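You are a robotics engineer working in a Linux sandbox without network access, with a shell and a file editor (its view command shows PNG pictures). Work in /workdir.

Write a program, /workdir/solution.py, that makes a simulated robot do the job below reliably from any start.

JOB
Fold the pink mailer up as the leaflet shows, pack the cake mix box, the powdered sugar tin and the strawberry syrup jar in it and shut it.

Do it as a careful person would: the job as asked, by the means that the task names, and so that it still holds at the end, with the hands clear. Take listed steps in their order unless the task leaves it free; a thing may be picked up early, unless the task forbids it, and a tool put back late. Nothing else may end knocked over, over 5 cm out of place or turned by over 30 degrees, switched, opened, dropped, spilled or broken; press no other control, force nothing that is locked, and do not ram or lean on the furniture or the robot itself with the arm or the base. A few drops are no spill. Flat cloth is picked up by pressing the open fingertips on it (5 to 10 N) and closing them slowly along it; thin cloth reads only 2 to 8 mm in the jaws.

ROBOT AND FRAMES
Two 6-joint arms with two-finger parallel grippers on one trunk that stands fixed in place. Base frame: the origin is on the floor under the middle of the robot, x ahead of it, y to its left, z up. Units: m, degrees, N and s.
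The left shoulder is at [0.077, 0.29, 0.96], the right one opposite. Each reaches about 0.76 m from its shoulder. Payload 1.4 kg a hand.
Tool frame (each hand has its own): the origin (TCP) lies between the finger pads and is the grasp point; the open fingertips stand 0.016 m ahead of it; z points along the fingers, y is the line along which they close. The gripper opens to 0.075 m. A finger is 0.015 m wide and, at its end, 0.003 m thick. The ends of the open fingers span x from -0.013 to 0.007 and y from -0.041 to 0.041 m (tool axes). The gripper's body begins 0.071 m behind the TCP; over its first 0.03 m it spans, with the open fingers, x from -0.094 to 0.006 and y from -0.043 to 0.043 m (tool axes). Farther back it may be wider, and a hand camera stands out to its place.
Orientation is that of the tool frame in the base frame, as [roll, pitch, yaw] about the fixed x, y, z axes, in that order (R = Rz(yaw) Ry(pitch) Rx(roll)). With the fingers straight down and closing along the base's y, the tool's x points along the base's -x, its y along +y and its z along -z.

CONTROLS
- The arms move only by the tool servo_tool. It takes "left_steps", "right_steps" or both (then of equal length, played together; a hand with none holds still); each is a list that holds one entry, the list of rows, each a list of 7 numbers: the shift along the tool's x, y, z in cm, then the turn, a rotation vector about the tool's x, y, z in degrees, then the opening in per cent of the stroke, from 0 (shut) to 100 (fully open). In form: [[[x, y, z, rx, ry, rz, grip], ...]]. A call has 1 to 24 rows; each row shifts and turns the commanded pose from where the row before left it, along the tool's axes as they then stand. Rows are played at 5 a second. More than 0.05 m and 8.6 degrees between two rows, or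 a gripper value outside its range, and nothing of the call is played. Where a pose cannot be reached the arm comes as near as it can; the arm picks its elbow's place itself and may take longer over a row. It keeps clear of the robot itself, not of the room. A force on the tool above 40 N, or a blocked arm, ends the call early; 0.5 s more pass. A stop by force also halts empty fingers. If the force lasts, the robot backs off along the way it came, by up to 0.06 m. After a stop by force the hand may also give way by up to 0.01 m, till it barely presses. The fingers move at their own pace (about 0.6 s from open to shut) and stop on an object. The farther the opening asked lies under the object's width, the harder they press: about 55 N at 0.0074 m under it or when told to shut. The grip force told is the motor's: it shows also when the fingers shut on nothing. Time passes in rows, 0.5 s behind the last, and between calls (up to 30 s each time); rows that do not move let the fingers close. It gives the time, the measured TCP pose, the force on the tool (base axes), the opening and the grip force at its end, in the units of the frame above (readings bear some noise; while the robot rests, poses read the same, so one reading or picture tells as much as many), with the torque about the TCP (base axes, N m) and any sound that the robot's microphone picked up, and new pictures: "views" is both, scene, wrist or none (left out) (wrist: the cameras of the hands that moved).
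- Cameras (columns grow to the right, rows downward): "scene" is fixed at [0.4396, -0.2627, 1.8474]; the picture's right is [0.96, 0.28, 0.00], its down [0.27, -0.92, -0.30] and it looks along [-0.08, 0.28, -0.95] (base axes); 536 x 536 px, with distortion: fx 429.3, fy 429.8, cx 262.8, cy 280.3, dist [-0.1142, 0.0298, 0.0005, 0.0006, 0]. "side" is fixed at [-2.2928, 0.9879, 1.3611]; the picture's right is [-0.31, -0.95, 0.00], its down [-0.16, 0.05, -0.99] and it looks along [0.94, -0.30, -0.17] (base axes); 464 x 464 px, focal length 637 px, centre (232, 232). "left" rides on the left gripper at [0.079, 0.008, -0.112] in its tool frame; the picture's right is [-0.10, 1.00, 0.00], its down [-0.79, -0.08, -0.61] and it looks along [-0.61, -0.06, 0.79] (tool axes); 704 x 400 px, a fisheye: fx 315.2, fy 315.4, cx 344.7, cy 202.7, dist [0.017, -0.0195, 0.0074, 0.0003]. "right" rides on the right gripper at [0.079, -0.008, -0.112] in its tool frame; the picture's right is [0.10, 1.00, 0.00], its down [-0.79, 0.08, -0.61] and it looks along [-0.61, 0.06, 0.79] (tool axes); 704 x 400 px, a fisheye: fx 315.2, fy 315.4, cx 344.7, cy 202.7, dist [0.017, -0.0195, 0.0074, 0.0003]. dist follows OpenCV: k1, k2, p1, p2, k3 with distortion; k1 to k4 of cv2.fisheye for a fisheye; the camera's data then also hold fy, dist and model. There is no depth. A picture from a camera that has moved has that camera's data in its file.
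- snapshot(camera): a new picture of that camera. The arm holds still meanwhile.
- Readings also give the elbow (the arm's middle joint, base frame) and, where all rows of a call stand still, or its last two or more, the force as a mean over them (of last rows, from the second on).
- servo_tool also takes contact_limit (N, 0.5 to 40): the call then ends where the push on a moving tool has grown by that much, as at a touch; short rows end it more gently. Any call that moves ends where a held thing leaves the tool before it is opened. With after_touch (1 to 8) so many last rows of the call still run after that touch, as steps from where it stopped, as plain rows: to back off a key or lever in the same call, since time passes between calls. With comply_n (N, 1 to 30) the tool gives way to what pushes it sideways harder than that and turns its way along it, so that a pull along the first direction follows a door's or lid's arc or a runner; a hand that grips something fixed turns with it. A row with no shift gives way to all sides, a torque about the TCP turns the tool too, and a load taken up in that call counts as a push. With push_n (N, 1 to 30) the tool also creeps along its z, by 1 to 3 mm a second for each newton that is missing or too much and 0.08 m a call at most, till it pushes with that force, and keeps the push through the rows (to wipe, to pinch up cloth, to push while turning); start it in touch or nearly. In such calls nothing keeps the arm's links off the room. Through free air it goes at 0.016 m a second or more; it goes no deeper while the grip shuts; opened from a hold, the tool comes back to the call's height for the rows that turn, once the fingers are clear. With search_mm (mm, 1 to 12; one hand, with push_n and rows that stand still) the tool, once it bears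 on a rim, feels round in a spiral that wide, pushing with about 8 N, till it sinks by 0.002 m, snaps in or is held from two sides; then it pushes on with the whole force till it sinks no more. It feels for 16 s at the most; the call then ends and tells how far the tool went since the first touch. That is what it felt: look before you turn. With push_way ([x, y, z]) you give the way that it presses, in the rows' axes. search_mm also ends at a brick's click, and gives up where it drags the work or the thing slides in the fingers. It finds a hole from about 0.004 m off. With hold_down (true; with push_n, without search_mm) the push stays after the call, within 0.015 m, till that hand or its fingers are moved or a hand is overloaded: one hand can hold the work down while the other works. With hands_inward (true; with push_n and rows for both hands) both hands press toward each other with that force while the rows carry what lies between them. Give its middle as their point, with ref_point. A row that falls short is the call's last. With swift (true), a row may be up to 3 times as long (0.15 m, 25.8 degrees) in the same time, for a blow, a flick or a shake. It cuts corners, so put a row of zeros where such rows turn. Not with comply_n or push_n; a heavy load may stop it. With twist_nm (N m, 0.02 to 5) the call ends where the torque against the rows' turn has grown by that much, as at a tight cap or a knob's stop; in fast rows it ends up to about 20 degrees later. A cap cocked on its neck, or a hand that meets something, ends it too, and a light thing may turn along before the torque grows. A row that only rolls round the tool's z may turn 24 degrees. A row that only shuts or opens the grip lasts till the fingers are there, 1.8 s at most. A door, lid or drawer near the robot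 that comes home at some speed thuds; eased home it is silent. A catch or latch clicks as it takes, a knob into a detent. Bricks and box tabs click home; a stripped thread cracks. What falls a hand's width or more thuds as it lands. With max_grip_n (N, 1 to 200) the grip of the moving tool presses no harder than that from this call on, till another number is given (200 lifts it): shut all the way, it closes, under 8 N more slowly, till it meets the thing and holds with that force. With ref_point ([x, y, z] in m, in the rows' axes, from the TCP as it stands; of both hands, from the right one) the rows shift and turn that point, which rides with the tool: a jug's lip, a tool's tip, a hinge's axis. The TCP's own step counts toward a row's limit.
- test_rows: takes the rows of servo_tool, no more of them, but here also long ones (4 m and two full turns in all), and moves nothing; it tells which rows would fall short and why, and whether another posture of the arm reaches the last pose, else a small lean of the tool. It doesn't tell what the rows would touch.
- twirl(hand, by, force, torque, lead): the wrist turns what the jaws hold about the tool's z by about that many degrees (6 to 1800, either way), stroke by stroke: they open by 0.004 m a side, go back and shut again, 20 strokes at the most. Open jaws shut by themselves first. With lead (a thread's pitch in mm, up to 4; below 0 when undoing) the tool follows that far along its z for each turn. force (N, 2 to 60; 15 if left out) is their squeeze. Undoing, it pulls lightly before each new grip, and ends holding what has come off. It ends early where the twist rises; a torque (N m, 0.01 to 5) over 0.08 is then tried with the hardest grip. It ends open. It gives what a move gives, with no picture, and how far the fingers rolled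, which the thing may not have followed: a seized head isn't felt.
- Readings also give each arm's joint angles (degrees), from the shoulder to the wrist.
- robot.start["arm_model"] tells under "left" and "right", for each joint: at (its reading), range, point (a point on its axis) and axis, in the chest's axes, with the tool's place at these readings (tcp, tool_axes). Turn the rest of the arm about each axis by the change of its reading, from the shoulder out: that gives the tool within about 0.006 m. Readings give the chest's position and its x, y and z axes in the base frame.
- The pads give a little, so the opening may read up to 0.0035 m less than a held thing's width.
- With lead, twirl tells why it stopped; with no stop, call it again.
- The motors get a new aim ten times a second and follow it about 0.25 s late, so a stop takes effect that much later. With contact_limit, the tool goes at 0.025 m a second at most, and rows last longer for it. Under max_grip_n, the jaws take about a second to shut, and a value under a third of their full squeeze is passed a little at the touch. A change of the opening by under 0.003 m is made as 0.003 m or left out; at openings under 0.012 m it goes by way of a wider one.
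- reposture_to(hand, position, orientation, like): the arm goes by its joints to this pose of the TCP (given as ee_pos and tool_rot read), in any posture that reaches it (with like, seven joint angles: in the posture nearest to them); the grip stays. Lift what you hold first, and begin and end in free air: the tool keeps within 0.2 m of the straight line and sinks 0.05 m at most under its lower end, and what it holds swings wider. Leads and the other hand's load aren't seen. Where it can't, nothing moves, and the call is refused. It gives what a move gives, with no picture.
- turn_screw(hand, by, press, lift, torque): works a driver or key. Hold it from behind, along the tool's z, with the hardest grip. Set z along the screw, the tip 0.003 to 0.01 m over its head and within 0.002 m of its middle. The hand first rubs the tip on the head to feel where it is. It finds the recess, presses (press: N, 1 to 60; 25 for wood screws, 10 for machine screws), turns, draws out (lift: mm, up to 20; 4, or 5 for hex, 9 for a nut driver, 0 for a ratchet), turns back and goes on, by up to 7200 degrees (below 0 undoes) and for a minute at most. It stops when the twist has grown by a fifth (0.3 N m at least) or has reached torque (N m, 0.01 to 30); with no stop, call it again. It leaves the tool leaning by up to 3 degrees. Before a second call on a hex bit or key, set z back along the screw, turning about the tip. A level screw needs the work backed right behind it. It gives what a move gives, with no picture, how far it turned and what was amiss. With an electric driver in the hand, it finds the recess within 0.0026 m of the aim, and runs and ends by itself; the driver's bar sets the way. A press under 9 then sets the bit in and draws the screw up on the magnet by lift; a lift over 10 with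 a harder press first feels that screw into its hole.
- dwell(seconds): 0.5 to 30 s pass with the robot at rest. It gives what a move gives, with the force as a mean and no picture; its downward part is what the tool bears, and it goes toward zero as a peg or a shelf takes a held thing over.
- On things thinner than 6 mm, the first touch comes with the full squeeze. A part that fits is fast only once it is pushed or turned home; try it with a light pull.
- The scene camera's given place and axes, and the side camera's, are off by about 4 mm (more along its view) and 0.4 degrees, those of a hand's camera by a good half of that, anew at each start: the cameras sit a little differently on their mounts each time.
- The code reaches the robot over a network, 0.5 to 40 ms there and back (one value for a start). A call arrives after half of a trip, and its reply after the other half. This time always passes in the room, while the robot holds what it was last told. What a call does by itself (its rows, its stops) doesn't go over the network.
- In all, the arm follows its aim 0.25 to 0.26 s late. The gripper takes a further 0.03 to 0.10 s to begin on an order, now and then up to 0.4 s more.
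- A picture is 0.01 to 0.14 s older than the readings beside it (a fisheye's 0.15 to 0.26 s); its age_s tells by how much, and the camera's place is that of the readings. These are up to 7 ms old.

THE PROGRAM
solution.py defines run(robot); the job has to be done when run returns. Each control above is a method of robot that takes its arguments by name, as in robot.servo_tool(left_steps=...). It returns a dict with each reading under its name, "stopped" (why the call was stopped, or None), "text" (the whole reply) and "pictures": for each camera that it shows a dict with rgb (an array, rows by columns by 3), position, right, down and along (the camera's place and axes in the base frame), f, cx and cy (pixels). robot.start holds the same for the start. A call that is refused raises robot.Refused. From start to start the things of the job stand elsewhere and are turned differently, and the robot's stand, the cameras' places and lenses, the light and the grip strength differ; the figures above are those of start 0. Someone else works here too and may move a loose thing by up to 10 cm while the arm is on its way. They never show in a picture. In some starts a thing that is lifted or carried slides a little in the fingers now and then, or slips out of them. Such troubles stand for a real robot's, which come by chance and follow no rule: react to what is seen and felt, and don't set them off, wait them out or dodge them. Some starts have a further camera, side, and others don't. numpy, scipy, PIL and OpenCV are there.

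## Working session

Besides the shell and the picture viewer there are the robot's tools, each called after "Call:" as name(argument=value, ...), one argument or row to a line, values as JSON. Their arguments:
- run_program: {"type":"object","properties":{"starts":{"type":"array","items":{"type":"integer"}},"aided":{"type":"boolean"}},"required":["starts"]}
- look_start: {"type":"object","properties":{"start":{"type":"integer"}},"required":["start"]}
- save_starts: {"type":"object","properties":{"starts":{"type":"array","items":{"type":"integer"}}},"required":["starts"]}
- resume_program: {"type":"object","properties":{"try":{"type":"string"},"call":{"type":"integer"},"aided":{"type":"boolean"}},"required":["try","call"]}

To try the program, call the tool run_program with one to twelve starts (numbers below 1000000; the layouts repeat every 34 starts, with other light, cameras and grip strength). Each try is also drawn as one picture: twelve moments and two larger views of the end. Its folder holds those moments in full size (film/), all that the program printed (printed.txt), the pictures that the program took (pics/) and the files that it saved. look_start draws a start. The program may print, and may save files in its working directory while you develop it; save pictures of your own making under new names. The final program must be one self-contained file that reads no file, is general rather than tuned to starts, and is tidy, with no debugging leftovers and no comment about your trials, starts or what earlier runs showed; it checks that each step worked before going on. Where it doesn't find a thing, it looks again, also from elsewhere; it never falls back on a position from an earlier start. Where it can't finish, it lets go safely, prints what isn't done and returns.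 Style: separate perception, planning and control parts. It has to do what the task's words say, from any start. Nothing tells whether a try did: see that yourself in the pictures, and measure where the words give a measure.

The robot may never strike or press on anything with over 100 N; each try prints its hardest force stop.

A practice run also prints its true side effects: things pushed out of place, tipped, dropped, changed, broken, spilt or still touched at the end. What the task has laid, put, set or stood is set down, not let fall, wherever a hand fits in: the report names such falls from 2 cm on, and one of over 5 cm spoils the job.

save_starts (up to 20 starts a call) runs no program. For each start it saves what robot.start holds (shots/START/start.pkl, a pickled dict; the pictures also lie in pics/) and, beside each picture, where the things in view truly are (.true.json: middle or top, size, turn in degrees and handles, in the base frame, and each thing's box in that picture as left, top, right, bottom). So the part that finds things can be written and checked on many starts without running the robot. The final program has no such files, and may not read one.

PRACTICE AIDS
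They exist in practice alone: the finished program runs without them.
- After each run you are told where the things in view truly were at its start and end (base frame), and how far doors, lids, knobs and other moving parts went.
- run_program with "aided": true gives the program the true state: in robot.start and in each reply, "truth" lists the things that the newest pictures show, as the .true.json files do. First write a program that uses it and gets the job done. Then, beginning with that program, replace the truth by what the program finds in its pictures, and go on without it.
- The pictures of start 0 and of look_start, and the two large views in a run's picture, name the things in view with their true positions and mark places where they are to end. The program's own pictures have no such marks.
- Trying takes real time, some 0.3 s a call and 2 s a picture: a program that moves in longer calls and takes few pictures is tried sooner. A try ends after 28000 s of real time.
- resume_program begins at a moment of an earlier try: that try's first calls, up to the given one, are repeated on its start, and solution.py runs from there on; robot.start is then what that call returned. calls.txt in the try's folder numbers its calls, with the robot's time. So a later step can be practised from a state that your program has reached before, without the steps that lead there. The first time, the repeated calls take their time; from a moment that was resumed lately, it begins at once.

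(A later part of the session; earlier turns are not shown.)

```bash
cd /workdir && cat src/f1_steps.py
```

```text
# ---------------------------------------------------------------------------------------------
# Planning: the moves of each step
# ---------------------------------------------------------------------------------------------

CREASE_MOMENT = {'front': 300, 'back ear': 90, 'inner': 170, 'wing': 100, 'lid': 270, 'flap': 250}     # N mm
LIFTED = 5          # from this angle on, a finger gets under a panel's edge
LEAST = {'inner': 9, 'front': 85, 'back ear': 81, 'front ear': 81, 'wing': 86}     # the angles at which panels must come to rest
WALL_LEAN = 34
DRAG_PRESS = 7      # N
PRESS_RADIUS = 66   # how far from its crease the front wall is pressed down
FLAP_GRIP = 43      # how far from its crease the flap is pushed


def kind(name):
    return name if isinstance(name, str) else name[0]


def viewing_ways(_, target, toward, pitch, roll, far):
    """A pose from which the camera has the target in the part of its picture that the fingers leave free."""
    R = rz(toward) @ ry(-pitch) @ rx(roll) @ DOWN
    return [Way(frame(R, target - R @ (far * np.array([-sin(25), 0, cos(25)]) + CAMERA)), OPEN, room=35)]


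def viewing_options(hand, target, swing=0, pitch=8, roll=0, far=340):
    """Poses round the wished one; `swing` turns the line of sight from the arm's own direction to the other side."""
    side = SIDES[HANDS.index(hand)]
    toward = np.degrees(np.arctan2(*(target - MOUNT[hand])[1::-1]))
    return [Option(0.008 * abs(a) + 0.012 * abs(b) + 0.003 * abs(c), hand, viewing_ways, target, toward - side * (swing + a), pitch + b, side * roll, far + c)
            for a, b, c in product((0, 20, -20, 40, -40), (0, 10, -10, 22, -22), (0, 50, -40, 100))]


def viewing_plan(planner, target, spread=30, **wish):
    """Both hands, or the one that is free, look at the target, each at a point `spread` to its own side."""
    left, right = (viewing_options(hand, target + (0, side * spread, 0), **wish) for hand, side in zip(HANDS, SIDES))
    plan = Plan(0) if planner.keeper else planner.supposing(floor=0).best_pair(left, right)
    return plan if plan.options else planner.best(left + right)


def pinch_lift_ways(mailer, name, along, camera, lean, top):
    """Open jaws across a flat panel: hover, set down, and roll about the inner tip to `top` degrees."""
    E, length = mailer.crease(name), PANELS[name].length
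    inner = -1 if camera == 0 else 1
    width = min(OPEN, length + 5)
    touch = (name,)
    down = way(E, (along, width - length - 7, CARD + 6 * abs(sin(lean))), camera, (lean, -2), width, inner, touch=touch)
    pivot = E @ shift(along, width - length - 7, CARD)
    rolled = [replace(down, pose=pivot @ frame(rx(-a)) @ inverse(pivot) @ down.pose, angles={name: a}) for a in (0, top / 2, top)]
    return [down.moved(E, z=45), down] + [w.pressing(E, (0, 0, -n)) for w, n in zip(rolled, (20, 20, 14))]


def pinch_lift_plan(planner, name):
    places, tops = {'inner': (0, 20, -20), 'front': (30, -30, 60, -60), 'back ear': (0,)}[kind(name)], (50, 40, 32)
    return planner.best([Option(0.004 * abs(lean) + 0.65 * (abs(lean) > 15) + 0.015 * (tops[0] - top) + 0.02 * k, hand, pinch_lift_ways, name, along, camera, lean, top)
                         for hand, camera, lean, top, (k, along) in product(HANDS, (0, 180), (0, 8, -8, 15, -15, 24, -24), tops, enumerate(places))])


def scoop_ways(mailer, name, along, camera, lean, last):
    """The inner face of one finger comes down outside a lifted panel's edge and folds it to `last` degrees."""
    E, length, first = mailer.crease(name), PANELS[name].length, mailer.angle(name)
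    outer = 1 if camera == 0 else -1
    force = CREASE_MOMENT[kind(name)] / length
    ways = []
    for a in np.linspace(first, last, 9):
        radius = length - np.interp(a, [10, 60, 90], [1, 10, 15])
        behind = a - np.interp(a, [10, 25, 60, 90], [5, 10, 4, 1.5])
        w = way(E, (along, -radius * cos(behind), CARD / 2 + radius * sin(behind)), camera,
                (lean, -np.interp(a, [10, 60, 120, 160], [15, 15, 5, 0])), np.interp(a, [10, 60, 90], [45, 35, 24]),
                outer, angles={name: a}, touch=(name,))
        inward, onward = np.interp(a, [10, 50, 80], [1.2, .8, 0]) * force, (a > first) * np.interp(a, [130, 150], [0.9, 2 if name == 'front' else 1]) * force
        ways.append(w.pressing(E, (0, inward * cos(a) + onward * sin(a), onward * cos(a) - inward * sin(a))))
    return [ways[0].moved(E, y=-13, z=50), ways[0].moved(E, y=-13)] + ways


def hold_ways(mailer, place, camera, lean, press, states):
    """Shut fingertips that press on the card while the creases pass through `states`."""
    down = way(mailer.pose, (*place, CARD + 4 * sin(np.hypot(*lean))), camera, lean, touch=('base',))
    return [down.moved(mailer.pose, z=45), down.pressing(mailer.pose, (0, 0, -press))] + [replace(down, angles=s) for s in states]


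def hold_options(mailer, hand, places, make, *args):
    toward = np.degrees(np.arctan2(*apply(inverse(mailer.pose), MOUNT[hand])[1::-1]))
    leans = [(0, 0)] + list(product((22, 40), (0, 35, -35, 70, -70, 105, -105)))
    return [Option(0.004 * tilt + 0.05 * k, hand, make, place, toward + camera, (tilt * cos(toward + side), tilt * sin(toward + side)), *args)
            for (k, place), (tilt, side), camera in product(enumerate(places), leans, (0, 50, -50, 95, -95))
            if tilt < 30 or abs(wrap(side - camera)) <= 125]


def scoop_plan(planner, name):
    if name == 'front':
        places, last, holds, press = (55, -55, 30, -30), 142, [(x, 22) for x in (0, 35, -35, 65, -65)], 22
    else:
        places, last, holds, press = (0,), 163, [(name[1] * x, y) for x, y in [(-30, 80), (0, 40), (-60, 40), (60, 0), (0, 0)]], 12
    states = [{name: a} for a in (planner.mailer.angle(name), 90, 120, last)]
    workers = [Option(0.004 * abs(lean) + 0.02 * k, hand, scoop_ways, name, along, camera, lean, last)
               for hand, camera, lean, (k, along) in product(HANDS, (0, 180), (0, 15, -15, 30, -30), enumerate(places))]
    return planner.best_pair(workers, [o for hand in HANDS for o in hold_options(planner.mailer, hand, holds, hold_ways, press, states)])


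def overfold_ways(mailer, along, camera, lean):
    """Shut fingertips that help to press the front wall down, past the angle at which its ears meet the sides."""
    E = mailer.crease('front')
    over, down = (way(E, (along, -PRESS_RADIUS * cos(a), CARD + PRESS_RADIUS * sin(a)), camera, (lean, 0), angles={'front': a},
                      touch=('front',), room=6) for a in (138, 158))
    return [over.moved(E, z=45), over, down.pressing(E, (0, 0, -30))]


def overfold_plan(planner, side):
    return planner.best([Option(0.004 * lean + 0.002 * (60 - along), hand, overfold_ways, side * along, camera, side * lean)
                         for hand, along, camera, lean in product(HANDS, (60, 40, 75), (0, 180, -90, 90, -135, -45), (0, 15, 25))])


def touching(w, mailer, name, force=0.0):
    """The waypoint, shifted till its fingers just touch a panel's outer face, and pushing on it."""
    F = mailer.bent(w.angles).frames()[name]
    outline = np.array(PANELS[name].outline, np.float32)
    points = apply(inverse(F) @ w.pose, hand_points(w.width)[:2 * len(FINGER)])
    near = points[np.abs(points[:, 2]) < 45]
    beyond = np.array([-cv2.pointPolygonTest(outline, (float(x), float(y)), True) for x, y, _ in near])
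    depth = (near[:, 2] - 1.2 * np.maximum(beyond, 0) ** 1.5).max()
    return w.moved(F, z=-depth).pressing(F, (0, 0, force))


def clamp_ways(mailer, angle, along, camera, lean, states, height, width):
    """Jaws that come down astride the standing front wall and hold it at `angle`."""
    W = mailer.crease('front') @ about(rx(90 - angle), (0, 0, CARD / 2))
    down = way(W, (along, 0, height), camera, (lean, 0), width, touch=('front',))
    return [down.moved(W, z=60), down] + [replace(down, width=CARD, angles={'front': angle, **s}) for s in states]


def clamp_options(angle, places, states, height=45, width=50):
    return [Option(0.004 * abs(lean) + 0.04 * k, hand, clamp_ways, angle, along, camera, lean, states, height, width)
            for hand, camera, lean, (k, along) in product(HANDS, (0, 180), (0, 15, -15, 30, -30, 42, -42), enumerate(places))]


def front_ear_ways(mailer, side, wall, camera, swing, lean, last):
    """Shut fingers that sweep a front ear round, from behind its outer face."""
    name, M = ('front ear', side), mailer.pose
    ways = []
    for a in np.linspace(mailer.angle(name) - 8, last, 9):
        angles = {'front': wall, name: a}
        point = apply(inverse(M) @ mailer.bent(angles).frames()[name], (side * 151, -110, 0))
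        w = way(M, point, 90 + side * (camera + swing * (a / last - 0.5)), (side * lean[0], lean[1]), angles=angles, touch=(name,))
        ways.append(touching(w, mailer, name, 2.0 * (a > mailer.angle(name))))
    return [ways[0].moved(M, y=-14, z=55), ways[0].moved(M, y=-14)] + ways + [ways[5].moved(M, z=55)]


def front_ear_plan(planner, side, wall=86, last=162):
    workers = [Option(0.004 * np.hypot(*lean) + 0.001 * abs(camera - 90), hand, front_ear_ways, side, wall, camera, swing, lean, last)
               for hand, camera, swing, lean in product(HANDS, (90, 120, 150, 180, 210), (0, 60), [(0, 0), (15, 0), (28, 0), (15, -15), (15, 15)])]
    return planner.best_pair(workers, clamp_options(wall, [-side * x for x in (45, 25, 65)], [{('front ear', side): a} for a in (0, last)]))


def back_ear_ways(mailer, side, lean, tilt, last):
    """Shut fingers that bend a standing back ear inward, from behind its outer face."""
    name, M, ways = ('back ear', side), mailer.pose, []
    for a in np.linspace(mailer.angle(name) - 8, last, 6):
        point = apply(inverse(M) @ mailer.bent({name: a}).frames()[name], (side * 148, 110, 0))
        w = way(M, point, -90, (side * lean, -tilt), angles={name: a}, touch=(name,))
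        ways.append(touching(w, mailer, name, 2.0 * (a > mailer.angle(name))))
    return [ways[0].moved(M, x=side * 12, y=-30, z=50), ways[0].moved(M, x=side * 12)] + ways


def back_ear_plan(planner, side, last):
    return planner.best([Option(0.004 * lean + 0.01 * (34 - tilt), HANDS[side > 0], back_ear_ways, side, lean, tilt, last)
                         for lean, tilt in product((0, 12, 24), (34, 26))])


def crank_ways(mailer, side, spot, lean, stroke, back, splay, stop=92):
    """Jaws that take a standing back ear at `spot`. They first turn with it, so that the back wall rises
    by `stroke`, and then press it down to its stop while it pivots between them and the hand leans
    `back`. The ear is splayed, to keep the fingers off the front ear."""
    name, M, first = ('back ear', side), mailer.pose, mailer.angle('back')
    ear = mailer.bent({name: 90}).frames()[name]
    point = apply(inverse(M) @ ear, (side * spot[0], spot[1], CARD / 2))
    start = way(M, point, -90, (0, lean), CARD, angles={name: 90, 'back': first}, touch=(name,))
    pad = np.array([-4, 0, 8])

    def turned(wall, out, slip=0.0):
        angles = {name: 90 - out, 'back': wall}
        pose = mailer.bent(angles).frames()[name] @ inverse(ear) @ start.pose @ about(ry(slip), pad)
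        return replace(start, pose=pose, angles=angles)

    rise = []
    for t in np.linspace(0, 1, 5):
        w = turned(first + t * stroke, t * splay)
        rise.append(w.pressing(M, (0, 0, -6 * (t > 0)), apply(inverse(w.pose) @ M, (side * 90, 5, 0))))
    rest = stop - first - stroke
    press = [turned(stop - rest + t * rest, splay, t * rest + t * t * back).pressing(M, (0, -2, -11), pad) for t in np.linspace(0, 1, 5)]
    opened = replace(start, width=40)
    return [opened.moved(M, y=-25, z=45), opened] + rise + press


def crank_plan(planner):
    return planner.best([Option(0.03 * max(60 - lean - end, 0) + 0.005 * (back + splay - 18), 'left', crank_ways, -1, (149, 101), lean, lean + end, back, splay)
                         for lean, end, back, splay in product(range(-6, 25, 3), (48, 45, 42), (0, 4, 8), (18, 23))])


def roll_ways(mailer, side, along, camera, lean, tilt, radius=26):
    """Shut fingers lift a side by its edge. Then the jaws part, and the inner finger rolls it over the
    ears, close to the rim so that the rim takes its share of the bend, and closes it against the outer one."""
    outer, rim, inner = ('outer', side), ('rim', side), ('inner', side)
    E, start = mailer.crease(outer), mailer.angle(inner) + mailer.angle(rim)
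    touch = (outer, rim, inner)
    finger = -1 if camera == 0 else 1

    def state(wall, top):
        share = np.interp(top - start, [0, 24, 100, 170], [0, 12, 80, 85])
        return {outer: wall, rim: share, inner: top - share}

    def spot(angles, r):
        return apply(inverse(E) @ mailer.bent(angles).frames()[inner], (side * (188 + r), side * along, 0))

    lift = []
    for wall, top, overlap, width in [(0, 0, 20, 0), (5, 14, 20, 0), (15, 27, 24, 0), (35, 27, 28, 10), (55, 26, 30, 30)]:
        angles = state(wall, start + top)
        edge, slope = spot(angles, 71), max(wall + start + top, 90 - tilt)
        overlap = min(overlap, (edge[2] - 6) / sin(slope))
        point = edge + overlap * np.array([0, cos(slope), -sin(slope)]) - (4 - width / 10) * np.array([0, sin(slope), cos(slope)])
        w = way(E, point, camera, (lean, -tilt), width, finger, angles=angles, touch=touch)
        lift.append(w.pressing(E, np.array([0, 1.4, 1.3 * cos(wall + 20)]) * (wall > 0)))
    for wall, top, r, back, force in [(72, start + 21, 38, 24, (1.3, 0)), (86, start + 18, radius, 16, (1.8, -1)),
                                      (90, start + 35, radius, 10, (3.8, -3)), (90, 75, radius, 4, (2.5, -4.5)),
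                                      (90, 95, radius, 0, (1.2, -5))]:
        angles = state(wall, top)
        w = way(E, spot(angles, r), camera, (lean, -back), 52, finger, angles=angles, touch=touch)
        lift.append(touching(w, mailer, inner).pressing(E, (0, *force)))
    close = []
    for t, (top, r, slack, down) in zip(np.linspace(0, 1, 5), [(115, 0, 10, 5), (135, 2, 7, 5), (148, 8, 4, 4), (156, 20, 3, 2), (160, 33, 3, 1)]):
        angles = state(90, top)
        point = spot(angles, radius + r) * (1 - t, 1, 1) + (t * side * 10, 0, 0)
        w = way(E, point, camera, (lean + t * (-side * WALL_LEAN - lean), 0), point[1] + 1.5 + slack, finger, angles=angles,
                touch=touch + (('front ear', side), ('back ear', side), 'palm'))
        close.append(w.pressing(E, (0, 0, -down)))
    return [lift[0].moved(E, y=-50, z=50), lift[0].moved(E, y=-16)] + lift + close + [astride(mailer, side, 18, 12), astride(mailer, side, 10, 12, 20)]


def astride(mailer, side, height, width, press=0):
    """Jaws on both faces of a rolled side, leaning clear of the lid; from low enough, the palm bears on the rim."""
    angles = {('outer', side): 90, ('rim', side): 90, ('inner', side): 90}
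    w = way(mailer.pose, (side * 104.5, 10, height), -90, (0, -WALL_LEAN), width, angles=angles,
            touch=(*angles, ('front ear', side), ('back ear', side), 'palm'))
    return w.pressing(mailer.pose, (0, 0, -press), np.array([6., 0, -71])) if press else w


def roll_plan(planner, side):
    return planner.best([Option(0.004 * abs(lean - 25) + 0.01 * (35 - tilt) - 0.004 * along, HANDS[side > 0], roll_ways,
                                side, side * along, 90 + side * 90, -side * lean, tilt)
                         for along, lean, tilt in product((0, -12), (18, 25, 32), (35, 28))])


# Where the goods stand in the box, and how far the hand leans away from the lid to set them there.
PLACES = {'tin': ((32, 28), (38, 42)), 'cake': ((-32, 4), (26, 32)), 'jar': ((37, -28), (21, 26))}
WEIGHT = {'cake': 1.9, 'tin': 0.8, 'jar': 1.0}       # N


def grasp_of(good, lean, tilt=0, skew=0):
    """Open jaws round a good that stands at the origin, across its width."""
    F = frame(rz(skew) @ ry(tilt), (0, 0, good.size[2] - np.interp(lean, [45, 60], [17, 13])))
    return way(F, (0, 2 + lean / 20, 0), -90, (0, -lean), min(OPEN, good.size[0] + 22), touch=(good.name, 'board'), room=6)


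def set_at(grasp, pose, **changes):
    return replace(grasp, pose=pose @ grasp.pose, **changes)


def take_ways(grasp, source):
    down = set_at(grasp, source)
    return [down.moved(down.pose, z=-15).moved(source, z=50), down]


def pack_ways(mailer, good, lean, spin, skew):
    """Take a good from where it stands, and set it in its place in the box."""
    grasp, target = grasp_of(good, lean), mailer.pose @ frame(rz(skew), (*PLACES[good.name][0], CARD))
    put = set_at(grasp, target, width=good.size[0] + 7, room=1, touch=tuple(PLACES))
    return take_ways(grasp, good.pose @ frame(rz(spin))) + [put.moved(target, y=-20, z=100), put.moved(target, y=-3, z=45), put]


def pack_plan(planner, good):
    leans, spins, skews = PLACES[good.name][1], range(0, 360, 20 if good.round else 180), (0, 15, -15) if good.round else (0,)
    return planner.best([Option(0.004 * abs(skew) + 0.02 * abs(lean - leans[0]), hand, pack_ways, good, lean, spin, skew)
                         for hand, lean, spin, skew in product(HANDS, leans, spins, skews)])


def free_spots(planner, good, hand):
    """Poses on the table or the board, within the hand's easy reach, where a good may stand for a while."""
    board = planner.block('board')
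    spots = np.array(list(product(range(280, 700, 20), range(-560, 560, 20), [TABLE])), float)
    radial = np.degrees(np.arctan2(*(spots - MOUNT[hand]).T[1::-1]))
    rim = np.vstack([good.outline, (good.outline + np.roll(good.outline, 1, 0)) / 2])
    poses, worth = [], []
    for spin in (0,) if good.round else (0, 30, -30, 60, -60):
        turns = np.array([rz(a - 90 + spin) for a in radial])
        feet = spots[:, None] + (turns[:, :, :2] @ rim.T).transpose(0, 2, 1)
        on_board = -outside(apply(inverse(board.pose), spots), board.edges) - 35
        room = np.minimum(outside(apply(inverse(board.pose), feet), board.edges).min(1) - 12, -outside(spots, planner.table) - 25)
        room = np.minimum(np.maximum(room, on_board), outside(apply(inverse(planner.mailer.pose), feet), EDGES[0]).min(1) - 40)
        for b in planner.blocks:
            if b is not good and b is not board:
                room = np.minimum(room, outside(apply(inverse(b.pose), feet), b.edges).min(1) - 15)
        for k in np.flatnonzero(room > 0):
            poses.append(frame(turns[k], spots[k] + (0, 0, board.size[2] * (on_board[k] > 0))))
            worth.append(min(room[k], 25) - 0.15 * abs(np.linalg.norm(spots[k, :2] - MOUNT[hand][:2]) - 440) - 0.2 * abs(spin))
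    chosen = []
    for k in np.argsort(worth)[::-1]:
        if len(chosen) < 10 and all(max(np.divide(apart(poses[k], c), (45, 20))) > 1 for c in chosen):
            chosen.append(poses[k])
    return chosen


def fetch_ways(_, good, grasp, spin, target=None):
    """Take a good and, if there is a target, set it down there."""
    ways = take_ways(grasp, good.pose @ frame(rz(spin)))
    if target is not None:
        over, put = take_ways(replace(grasp, width=min(OPEN, good.size[0] + 14)), target)
        ways += [over, put.moved(target, z=25), put]
    return ways


def fetch_plan(planner, good):
    """Takes a far good in whatever grasp reaches it, and sets it down where it can be taken anew."""
    slants = [(0, 0)] if good.round else list(product((0, 8, -8, 15, -15, 20, -20), (0, 10, -10, 18, -18, 25, -25)))
    grasps = [(0.003 * lean + 0.025 * np.hypot(*slant), grasp_of(good, lean, *slant)) for lean, slant in product((0, 15, 30, 42, 50, 55, 60, 64), slants)]
    takes = [planner.best([Option(cost, hand, fetch_ways, good, grasp, spin) for (cost, grasp), spin in product(grasps, range(0, 360, 10 if good.round else 180))])
             for hand in HANDS]
    for plan in sorted(takes, key=lambda p: -p.value):
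        for take in plan.options:
            for spot in free_spots(planner, good, take.hand):
                puts = planner.best([Option(take.cost, take.hand, fetch_ways, *take.args, spot @ frame(rz(spin)))
                                     for spin in range(0, 360, 20 if good.round else 180)], floor=min(plan.value, 0.3 - take.cost) - 0.01)
                if puts.options and pack_plan(planner.supposing(floor=0.4), good.at(spot)).options:
                    return puts
    return Plan(planner.floor)


def wing_ways(mailer, side, swing, start, end, last=174, radius=47):
    """Shut fingertips sweep a wing forward and round onto the lid. They push low down, so that the lid gives little."""
    name, M, first = ('wing', side), mailer.pose, mailer.angle(('wing', side))
    ways = []
    for a in np.r_[first - 6, np.linspace(first + 15, last, 9)]:
        angles = {name: a, 'lid': mailer.angle('lid') + 7 * cos(a) * (a > first)}
        point = apply(inverse(M) @ mailer.bent(angles).frames()[name], (side * (97 + radius), 200, 0))
        lean = side * np.interp(a, [0, 70, 170], [start[0], 30, end[0]]), -np.interp(a, [15, 140], [start[1], end[1]])
        w = way(M, point, -90 - side * swing * np.clip(a / 140, 0, 1), lean, angles=angles, touch=(name, 'lid'))
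        ways.append(touching(w, mailer, name, CREASE_MOMENT['wing'] / radius * (a > first)))
    return [ways[0].moved(M, x=side * 45, y=12, z=25), ways[0].moved(M, y=12)] + ways + [ways[6].moved(M, x=side * 30, y=-25, z=30)]


def wing_plan(planner, side):
    workers = [Option(0.002 * abs(swing) + 0.005 * start[1], HANDS[side > 0], wing_ways, side, swing, start, end)
               for swing, start, end in product((0, 30, -30), ((25, 0), (35, 0), (35, 10), (42, 20)), ((25, 50), (10, 50)))]
    states = [{('wing', side): a} for a in (0, 90, 160)]
    return planner.best_pair(workers, clamp_options(planner.mailer.angle('front'), [-side * x for x in (30, 55, 75)], states, 52, 24))


def twist_ways(mailer, along, skew, last):
    """Jaws that take the flap by its edge and turn it forward, while the lid stays where it is."""
    def holding(lid, flap, width=CARD):
        angles = {'lid': lid, 'flap': flap}
        F = mailer.bent(angles).frames()['flap'] @ frame(rx(-90), (along, 336, CARD / 2))
        return way(F, (0, 0, -22), 90 - 90 * np.sign(skew), (skew, 0), width, angles=angles, touch=('flap',), room=8)

    start, free = holding(mailer.angle('lid'), mailer.angle('flap'), 44), holding(5, last, 30)
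    turned = [holding(3, a).pressing(mailer.pose, (0, 1, -4)) for a in np.linspace(mailer.angle('flap') + 12, last, 6)]
    return [start.moved(start.pose, z=-40), start] + turned + [free, free.moved(free.pose, z=-55)]


def over_lid(mailer, along, skew, lid, flap, lean, slack):
    """Jaws across the crease between lid and flap: one tip on the flap, the other `slack` off the lid."""
    angles = {'lid': lid, 'flap': flap}
    frames, F = mailer.bent(angles).frames(), mailer.pose @ frame(rx(lean))
    point = apply(frames['flap'], (along, 269.5 + FLAP_GRIP, 0))
    width = apply(inverse(frames['lid']), point)[2] / -(frames['lid'][:3, 2] @ F[:3, 1]) + slack
    camera = 90 - 90 * np.sign(skew)
    return way(F, apply(inverse(F), point), camera, (skew, 0), width, int(cos(camera)), angles=angles, touch=('lid', 'flap'), room=5)


def lid_ways(mailer, first, along, skew, final, tuck=128):
    """The jaws bend the flap under the lid, swing the lid down by it and lead the flap in behind the front
    wall. Then the lower fingertip comes off, and the upper one takes the lid home."""
    M = mailer.pose
    fold = [over_lid(mailer, along, skew, 3, first, 0, 27).moved(M, z=14)]
    for lid, flap, slack, force in [(5, first + 3, 27, (0.3, -5)), (8, 96, 26, (0.7, -5.5)), (7, 114, 26, (1, -5.5)),
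                                    (5, tuck + 4, 22, (1, -4.5)), (6, tuck + 3, 0, (0.5, -3))]:
        fold.append(over_lid(mailer, along, skew, lid, flap, 0, slack).pressing(M, (0, *force)))
    spot = apply(inverse(mailer.bent(fold[-1].angles).frames()['lid']) @ fold[-1].pose, fold[-1].at * (1, -1, 1))

    def on_lid(lid, flap, gap, press):
        angles = {'lid': lid, 'flap': flap}
        frames = mailer.bent(angles).frames()
        upper = apply(inverse(M) @ frames['lid'], spot)
        lower = apply(inverse(M) @ frames['flap'], (along, 269.5 + np.interp(gap, [0, 25], [FLAP_GRIP, 12]), -gap))
        _, y, z = upper - lower
        F = M @ frame(rx(np.degrees(np.arctan2(z, y))), upper)
        w = way(F, (0, 0, 0), 90 - 90 * np.sign(skew), (np.interp(lid, [10, 60], [skew, final]), 0), np.hypot(y, z), -np.sign(skew),
                angles=angles, touch=('lid', 'flap'), room=4)
        return w.pressing(M, (0, 0, -press), w.at * (1, gap > 0, 1))

    swing = [on_lid(*state) for state in [(18, tuck + 2, 0, 2.2), (33, tuck + 1, 0, 2.4), (47, tuck, 0, 2.6), (59, tuck - 3, 0, 3), (68, 115, 0, 3)]]
    home = [on_lid(*state) for state in [(70, 105, 4, 3), (73, 101, 14, 3), (81, 96, 24, 3.5), (90, 90, 25, 4)]]
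    return [fold[0].moved(fold[0].pose, z=-35)] + fold + swing + home + [home[-1].moved(M, z=70)]


def lid_plan(planner):
    """One hand turns the flap level, and the other one takes it over from there."""
    mailer, plans = planner.mailer, [Plan(planner.floor)]
    for (hand, side), last in product(zip(HANDS, (-1, 1)), (80, 70)):
        shut = planner.best([Option(0.004 * (skew + final) + 0.002 * along, hand, lid_ways, last, side * along, side * skew, side * final)
                             for along, skew, final in product((15, 30), (26, 33, 40), (8, 16, 26))])
        if shut.options:
            beside = planner.rate(hand, shut.ways(mailer)[hand][:3])[1]
            twists = [Option(0.003 * skew + 0.002 * abs(along - 50), OTHER[hand], twist_ways, -side * along, -side * skew, last)
                      for along, skew in product((50, 65, 35), (32, 42, 50))]
            twist = planner.best([o for o in twists if arms_gap(planner.rate(o.hand, o.ways(mailer)[-3:])[1], beside) > 0.5])
            if twist.options:
                plans.append(Plan(min(shut.value, twist.value) - 0.02 * (80 - last), twist.options + shut.options))
    return max(plans, key=lambda p: p.value)


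def drag_ways(mailer, place, camera, lean, target):
    """Shut fingertips press on the base and go along with it to the target pose."""
    over, down = hold_ways(mailer, place, camera, lean, DRAG_PRESS, [])
    motions = [blend(mailer.pose, target, t) @ inverse(mailer.pose) for t in np.linspace(0, 1, 4)]
    ways = [replace(down, pose=m @ down.pose, carry=m) for m in motions]
    return [over] + ways + [ways[-1].moved(target, z=45)]


def drag_plan(planner, target):
    left, right = (hold_options(planner.mailer, hand, [(side * 70, 0), (side * 45, 0), (side * 60, -30), (side * 60, 45)], drag_ways, target)
                   for hand, side in zip(HANDS, (-1, 1)))
    first = []
    for _ in range(4):
        first += planner.best([o for o in right if o not in first]).options
    return planner.best_pair(first, left)


def carry_ways(mailer, side, target):
    """Jaws that take a rolled side and go along with it to the target pose."""
    down = astride(mailer, side, 30, 30)
    motions = [blend(mailer.pose, target, t) @ inverse(mailer.pose) for t in np.linspace(0, 1, 4)]
    return [down.moved(down.pose, z=-75), down] + [replace(down, pose=m @ down.pose, carry=m) for m in motions]


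def carry_plan(planner, target):
    return planner.best([Option(0, HANDS[side > 0], carry_ways, side, target) for side in SIDES if planner.mailer.angle(('outer', side)) > 70])
```

```bash
cd /workdir && cat src/g_stands.py src/i_control.py
```

```text
# ---------------------------------------------------------------------------------------------
# Planning: where the mailer has to stand
# ---------------------------------------------------------------------------------------------

# For each stage: the value at which its plans have ample room, and the places (x, y, heading) round
# which the arms have the reach for it. Near CENTRE they have it for all stages.
CENTRE = np.array([380, 95, -88])
FLAT = list(product((345, 365, 385, 405, 425), range(0, 211, 30), range(-100, -55, 10)))
STAGES = {
    'inner': (0.5, FLAT),
    'front': (0.4, [(x, y, a) for x, y, a in FLAT if x >= 380 - 1.3 * (a + 90)]),
    'back ear': (0.4, list(product((325, 345, 365, 380), range(0, 181, 30), range(-100, -55, 10)))),
    'front ear': (0.4, FLAT),
    'crank': (0.2, [(x + 3 * (a + 90), y, a) for x, y, a in product((370, 382), range(60, 251, 30), range(-95, -55, 5))]),
    'box': (0.4, list(product((380, 400, 420), range(-40, 141, 30), (-90,))))}


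def stage_plans(planner, stage):
    """The plans for what is left to do of a stage."""
    mailer = planner.mailer

    def given(angles):
        return planner.supposing(mailer=mailer.bent(angles))

    if stage == 'crank':
        yield crank_plan(planner)
        yield roll_plan(given({'back': 86}), 1)
    elif stage == 'box':
        angles = {(name, -1): 90 for name in ('outer', 'rim', 'inner')}
        if mailer.angle(('outer', -1)) < 70:
            yield roll_plan(planner.supposing(keeper=None), -1)
        for name in [('wing', side) for side in SIDES if mailer.angle(('wing', side)) < 80]:
            yield wing_plan(given(angles).supposing(keeper=None), name[1])
            angles[name] = 90
        yield lid_plan(given({**angles, 'lid': 0, 'flap': 0}).supposing(keeper=None))
    else:
        for name in [n for n in NAMES if kind(n) == stage and mailer.angle(n) < LEAST[stage]]:
            if stage == 'front ear':
                yield front_ear_plan(planner, name[1])
                continue
            if mailer.angle(name) < LIFTED:
                yield pinch_lift_plan(planner, name)
            if stage != 'inner':
                yield scoop_plan(given({name: max(mailer.angle(name), 15)}), name)


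def stage_value(planner, stage, beat):
    """How well a stage can be done where the mailer stands; `beat` if no better than that."""
    value = STAGES[stage][0]
    for plan in stage_plans(planner.supposing(floor=beat), stage):
        value = min(value, plan.value)
        if value <= beat:
            break
    return value


def margins(planner, places):
    """How far the mailer would keep off the other things at each of the places."""
    frames = np.array(list(Mailer(np.eye(4), planner.mailer.angles).frames().values()))
    rim = (np.einsum('kij,kj->ki', frames[RIM_PANEL, :3, :3], RIM_POINT) + frames[RIM_PANEL, :3, 3])[::2]
    poses = poses_of(places, TABLE)
    return np.min([outside(carried(inverse(b.pose) @ poses, rim), b.edges).min(1) for b in planner.blocks if not b.packed], axis=0)


def choose_stand(planner, stage):
    """The pose for a stage, or None if the mailer may stay where it is."""
    here, (ample, places) = place_of(planner.mailer.pose), STAGES[stage]
    places = np.vstack([CENTRE, places])
    pressed = np.array(list(product((-1, 1), (-1, 1), [0]))) * ((200, 30, 0) if stage == 'inner' else (110, 70, 0))
    overhang = np.maximum(outside(carried(poses_of(np.vstack([places, here]), TABLE), pressed), planner.table).max(1), 0) / 100
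    margin, weights = margins(planner, places), np.array([1, 1, 3])
    costs = (np.interp(margin, [-100, 5, 30], [3, 0.15, 0]) + overhang[:-1] + 0.1 +
             np.linalg.norm((places - CENTRE) * weights, axis=1) / 1200 + np.linalg.norm((places - here) * weights, axis=1) / 2000)
    chosen, value = None, stage_value(planner, stage, planner.floor) - overhang[-1]
    for k in np.argsort(costs)[:25]:
        if ample - costs[k] > value:
            pose = poses_of([places[k]], TABLE)[0]
            found = stage_value(planner.supposing(mailer=replace(planner.mailer, pose=pose)), stage, max(value + costs[k], planner.floor))
            if found > max(value + costs[k], planner.floor):
                chosen, value = pose, found - costs[k]
    return chosen


def next_stop(planner, target):
    """Where to slide the mailer next on its way to the target pose, keeping off the other things."""
    start, end = place_of(planner.mailer.pose), place_of(target)
    detours = np.random.default_rng(0).normal(0, 1, (120, 3)) * np.outer(np.linspace(0, 1, 120), (70, 70, 18))
    wanted = min(*margins(planner, [start, end]), 12)

    def cost(detour):
        via = (start + end) / 2 + detour
        tight = wanted - margins(planner, np.vstack([np.linspace(start, via, 6), np.linspace(via, end, 6)])).min()
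        return max(tight - 2, 0) + 0.05 * np.linalg.norm(detour * (1, 1, 3))

    detour = min(detours, key=cost)
    leg = (start + end) / 2 + detour - start if detour.any() else end - start
    return poses_of([start + leg / np.ceil(max(np.linalg.norm(leg[:2]) / 170, abs(leg[2]) / 36, 1e-3))], TABLE)[0]
# ---------------------------------------------------------------------------------------------
# Control
# ---------------------------------------------------------------------------------------------

STIFFNESS = np.array([80, 80, 80, 10, 10, 10.]) * 1000      # N mm for each radian
BACKLASH = np.radians([.2, .12, .07, .08, .15, .04])
FRICTION = np.radians([.39, .5, .4, .85, .72, .8])
SAG = np.radians([0, -.15, -.2, 0, 0, 0])
MAX_ROWS, ROW = 24, (49, 8.5)


class Stopped(Trouble):
    """A move ended before its last row."""


def read_pose(reply, hand):
    R = Rotation.from_euler('xyz', reply[hand + '_tool_rot'], degrees=True).as_matrix()
    return frame(R, np.array(reply[hand + '_ee_pos']) * 1000)


class Arm:
    """One arm: its readings, what it was last told, and the errors between readings and truth."""

    def __init__(self, hand, reply):
        self.hand = hand
        self.errors = np.zeros(15)          # joint offsets, shift of the base, shift and turn of the camera
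        self.command = read_pose(reply, hand)
        self.sense = np.zeros(6)            # the way in which each joint last moved
        self.trim = np.zeros(6)
        self.holding = False                # while it is, the jaws are told to shut
        self.load = np.zeros((0, 3))        # points on what it carries, in the tool frame
        self.weight = 0.0
        self.read(reply)
        self.goal = Way(self.pose(), self.width)

    @property
    def offsets(self):
        return self.errors[:6]

    @property
    def base_error(self):
        return self.errors[6:9]

    def read(self, reply):
        self.q = joints_for(self.hand, read_pose(reply, self.hand))[0]
        self.force = np.array(reply[self.hand + '_force'])
        self.width = reply[self.hand + '_gripper_width'] * 1000
        lag = joints_for(self.hand, self.command)[0] - self.q
        self.slack = BACKLASH * np.clip(1.5 * lag / self.friction(self.q), -1, 1)

    def pose_at(self, q, errors=None):
        errors = self.errors if errors is None else errors
        return shift(*errors[6:9]) @ forward(self.hand, q + errors[:6])

    def pose(self):
        """Where the tool truly is."""
        return self.pose_at(self.q - self.slack)

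    def recalibrate(self, errors):
        """Takes on a new estimate of the errors; the arm's goal stays where it truly is."""
        q = self.joints(self.goal.pose)[0]
        self.errors = errors.copy()
        self.goal = replace(self.goal, pose=self.pose_at(q))

    def joints(self, pose):
        """The readings at which the tool truly has this pose, and their room to the limits."""
        q, room = joints_for(self.hand, shift(*-self.base_error) @ pose)
        q = q - self.offsets
        return q, min(room + 3, room_of(q))

    def friction(self, q, torques=0.0):
        """How far each joint trails its command; that grows with the load that it bears."""
        return FRICTION + 0.13 * np.abs(weight_torques(self.hand, q) - torques) / STIFFNESS

    def torques(self, q, w):
        """What the joints must add to press as the waypoint asks and to bear the load."""
        force = w.force + (0, 0, self.weight)
        return jacobian(self.hand, q + self.offsets).T @ np.r_[force, np.cross(w.pose[:3, :3] @ w.at, w.force)]

    def aim(self, w):
        """The command that leads to a waypoint, led on by the joints' friction and by the force to be applied."""
        q = self.joints(w.pose)[0]
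        sense = np.clip(self.sense + (q - self.joints(self.goal.pose)[0]) / np.radians(.15), -1, 1)
        self.trim[sense * self.sense <= 0] = 0
        self.sense, self.goal = sense, w
        torques = self.torques(q, w)
        lead = sense * (self.friction(q, torques) + BACKLASH) + SAG + self.trim + torques / STIFFNESS
        return forward(self.hand, np.clip(q + lead, LOW, HIGH))

    def rows(self, target, count):
        """So many rows that take the command to the target."""
        opening = 0 if self.holding else np.clip(self.goal.width / OPEN * 100, 0, 100)
        poses = [blend(self.command, target, t) for t in np.linspace(0, 1, count + 1)]
        steps = [inverse(a) @ b for a, b in zip(poses, poses[1:])]
        self.command = target
        return [[round(float(v), 5) for v in (*step[:3, 3] / 10, *turn_vector(step[:3, :3]), opening)] for step in steps]

    def miss(self):
        """By how much the goal's working point is missed."""
        return apply(self.goal.pose, self.goal.at) - apply(self.pose(), self.goal.at)

    def lean_into_error(self):
        """Sets the lead of each joint that stands off its goal so that the next row takes it there."""
        error = self.joints(self.goal.pose)[0] - (self.q - self.slack)
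        off = np.abs(error) > np.radians([.12, .12, .15, .25, .25, .4])
        short = off & (error * self.sense > 0.9 * np.abs(error))
        self.trim[short] += np.clip(0.8 * error[short], -.015, .015)
        self.trim[off & ~short] = 0
        self.sense[off] = np.sign(error[off])

    def restart(self, command):
        """Goes on from where the arm is, after a move that was not played to its end."""
        self.command, self.sense, self.trim = command, np.zeros(6), np.zeros(6)
        self.goal = Way(self.pose(), self.goal.width)


def blend_ways(a, b, t):
    return replace(b, pose=blend(a.pose, b.pose, t), width=a.width + (b.width - a.width) * t,
                   force=a.force + (b.force - a.force) * t, at=a.at + (b.at - a.at) * t)


class Rig:
    """Moves the arms along waypoints."""

    def __init__(self, robot):
        self.robot = robot
        self.reply = robot.start
        self.arms = {hand: Arm(hand, self.reply) for hand in HANDS}
        self.clicks = 0

    def move(self, paths, step=15, hold=0, views=None, carrying=False, **options):
        """Plays paths (hand -> waypoints) together, in rows of `step` mm, then `hold` rows at rest."""
        ways = {hand: w + w[-1:] * hold for hand, w in self._divide(paths, step).items()}
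        done, count = 0, len(next(iter(ways.values())))
        while done < count:
            rows, served = {hand: [] for hand in ways}, []
            commands = {hand: self.arms[hand].command for hand in ways}
            while done < count and len(served) <= MAX_ROWS - 4:
                aims = {hand: self.arms[hand].aim(path[done]) for hand, path in ways.items()}
                parts = int(max(max(np.divide(apart(self.arms[hand].command, aim), ROW)) for hand, aim in aims.items())) + 1
                for hand, aim in aims.items():
                    rows[hand] += self.arms[hand].rows(aim, parts)
                served += [done] * parts
                done += 1
            if views and done == count:
                options['views'] = views
            try:
                self._take(self.robot.servo_tool(**{hand + '_steps': [r] for hand, r in rows.items()}, **options), paths)
            except self.robot.Refused as refusal:
                for hand, command in commands.items():
                    self.arms[hand].restart(command)
                raise Stopped(str(refusal)) from refusal
            except Stopped as stop:
                # Card that springs off a finger is told like a lost load.
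                let_go = re.search(r'row (\d+).*left the tool', str(stop))
                if carrying or not let_go:
                    raise
                done = served[np.clip(int(let_go[1]) - 1, 0, len(served) - 1)]

    def _divide(self, paths, step):
        paths = {hand: [self.arms[hand].goal] + list(ways) for hand, ways in paths.items()}
        count = max(map(len, paths.values()))
        paths = {hand: ways + ways[-1:] * (count - len(ways)) for hand, ways in paths.items()}
        progress = [0]
        for k in range(count - 1):
            spans = [(*apart(w[k].pose, w[k + 1].pose), np.linalg.norm(w[k].force - w[k + 1].force)) for w in paths.values()]
            progress.append(progress[-1] + max((np.array(spans) / (step, min(0.3 * step, 6.5), 3)).max(), 1e-3))
        marks = np.linspace(0, progress[-1], int(np.ceil(progress[-1])) + 1)[1:]
        places = [(min(int(p), count - 2), p) for p in np.interp(marks, progress, range(count))]
        return {hand: [blend_ways(w[k], w[k + 1], p - k) for k, p in places] for hand, w in paths.items()}

    def _take(self, reply, hands):
        self.reply = reply
        self.clicks += sum(line.count('click') for line in reply['text'].splitlines() if line.startswith('heard'))
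        for arm in self.arms.values():
            arm.read(reply)
        if reply['stopped'] or 'short' in reply['text']:
            for hand in hands:
                self.arms[hand].restart(read_pose(reply, hand))
            raise Stopped(reply['stopped'] or 'a pose could not be reached')

    def picture(self, hand):
        return self.robot.snapshot(camera=hand)['pictures'][hand]

    def settle(self, hands, within=1.5, tries=3):
        """Works off what friction leaves between the hands and their goals."""
        for _ in range(tries):
            off = [hand for hand in hands if np.linalg.norm(self.arms[hand].miss()) > within]
            if not off:
                return
            for hand in off:
                self.arms[hand].lean_into_error()
            self.move({hand: [self.arms[hand].goal] for hand in off}, hold=1)

    def grip(self, hand, width, force=200, hold=0):
        """Sets the jaws and leaves the arm as it is; gives the width that they reach."""
        arm = self.arms[hand]
        arm.holding, arm.goal = width == 0, replace(arm.goal, width=width)
        arm.load, arm.weight = np.zeros((0, 3)), 0.0
        self.move({hand: [arm.goal]}, hold=hold, max_grip_n=force)
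        for _ in range(3):
            if self.reply[hand + '_grip_force'] > 0.5 * min(force, 40) or abs(arm.width - width) < 2.5:
                break
            self.move({hand: [arm.goal]}, hold=1)
        if arm.holding:
            arm.goal = replace(arm.goal, width=arm.width)
        return arm.width
```

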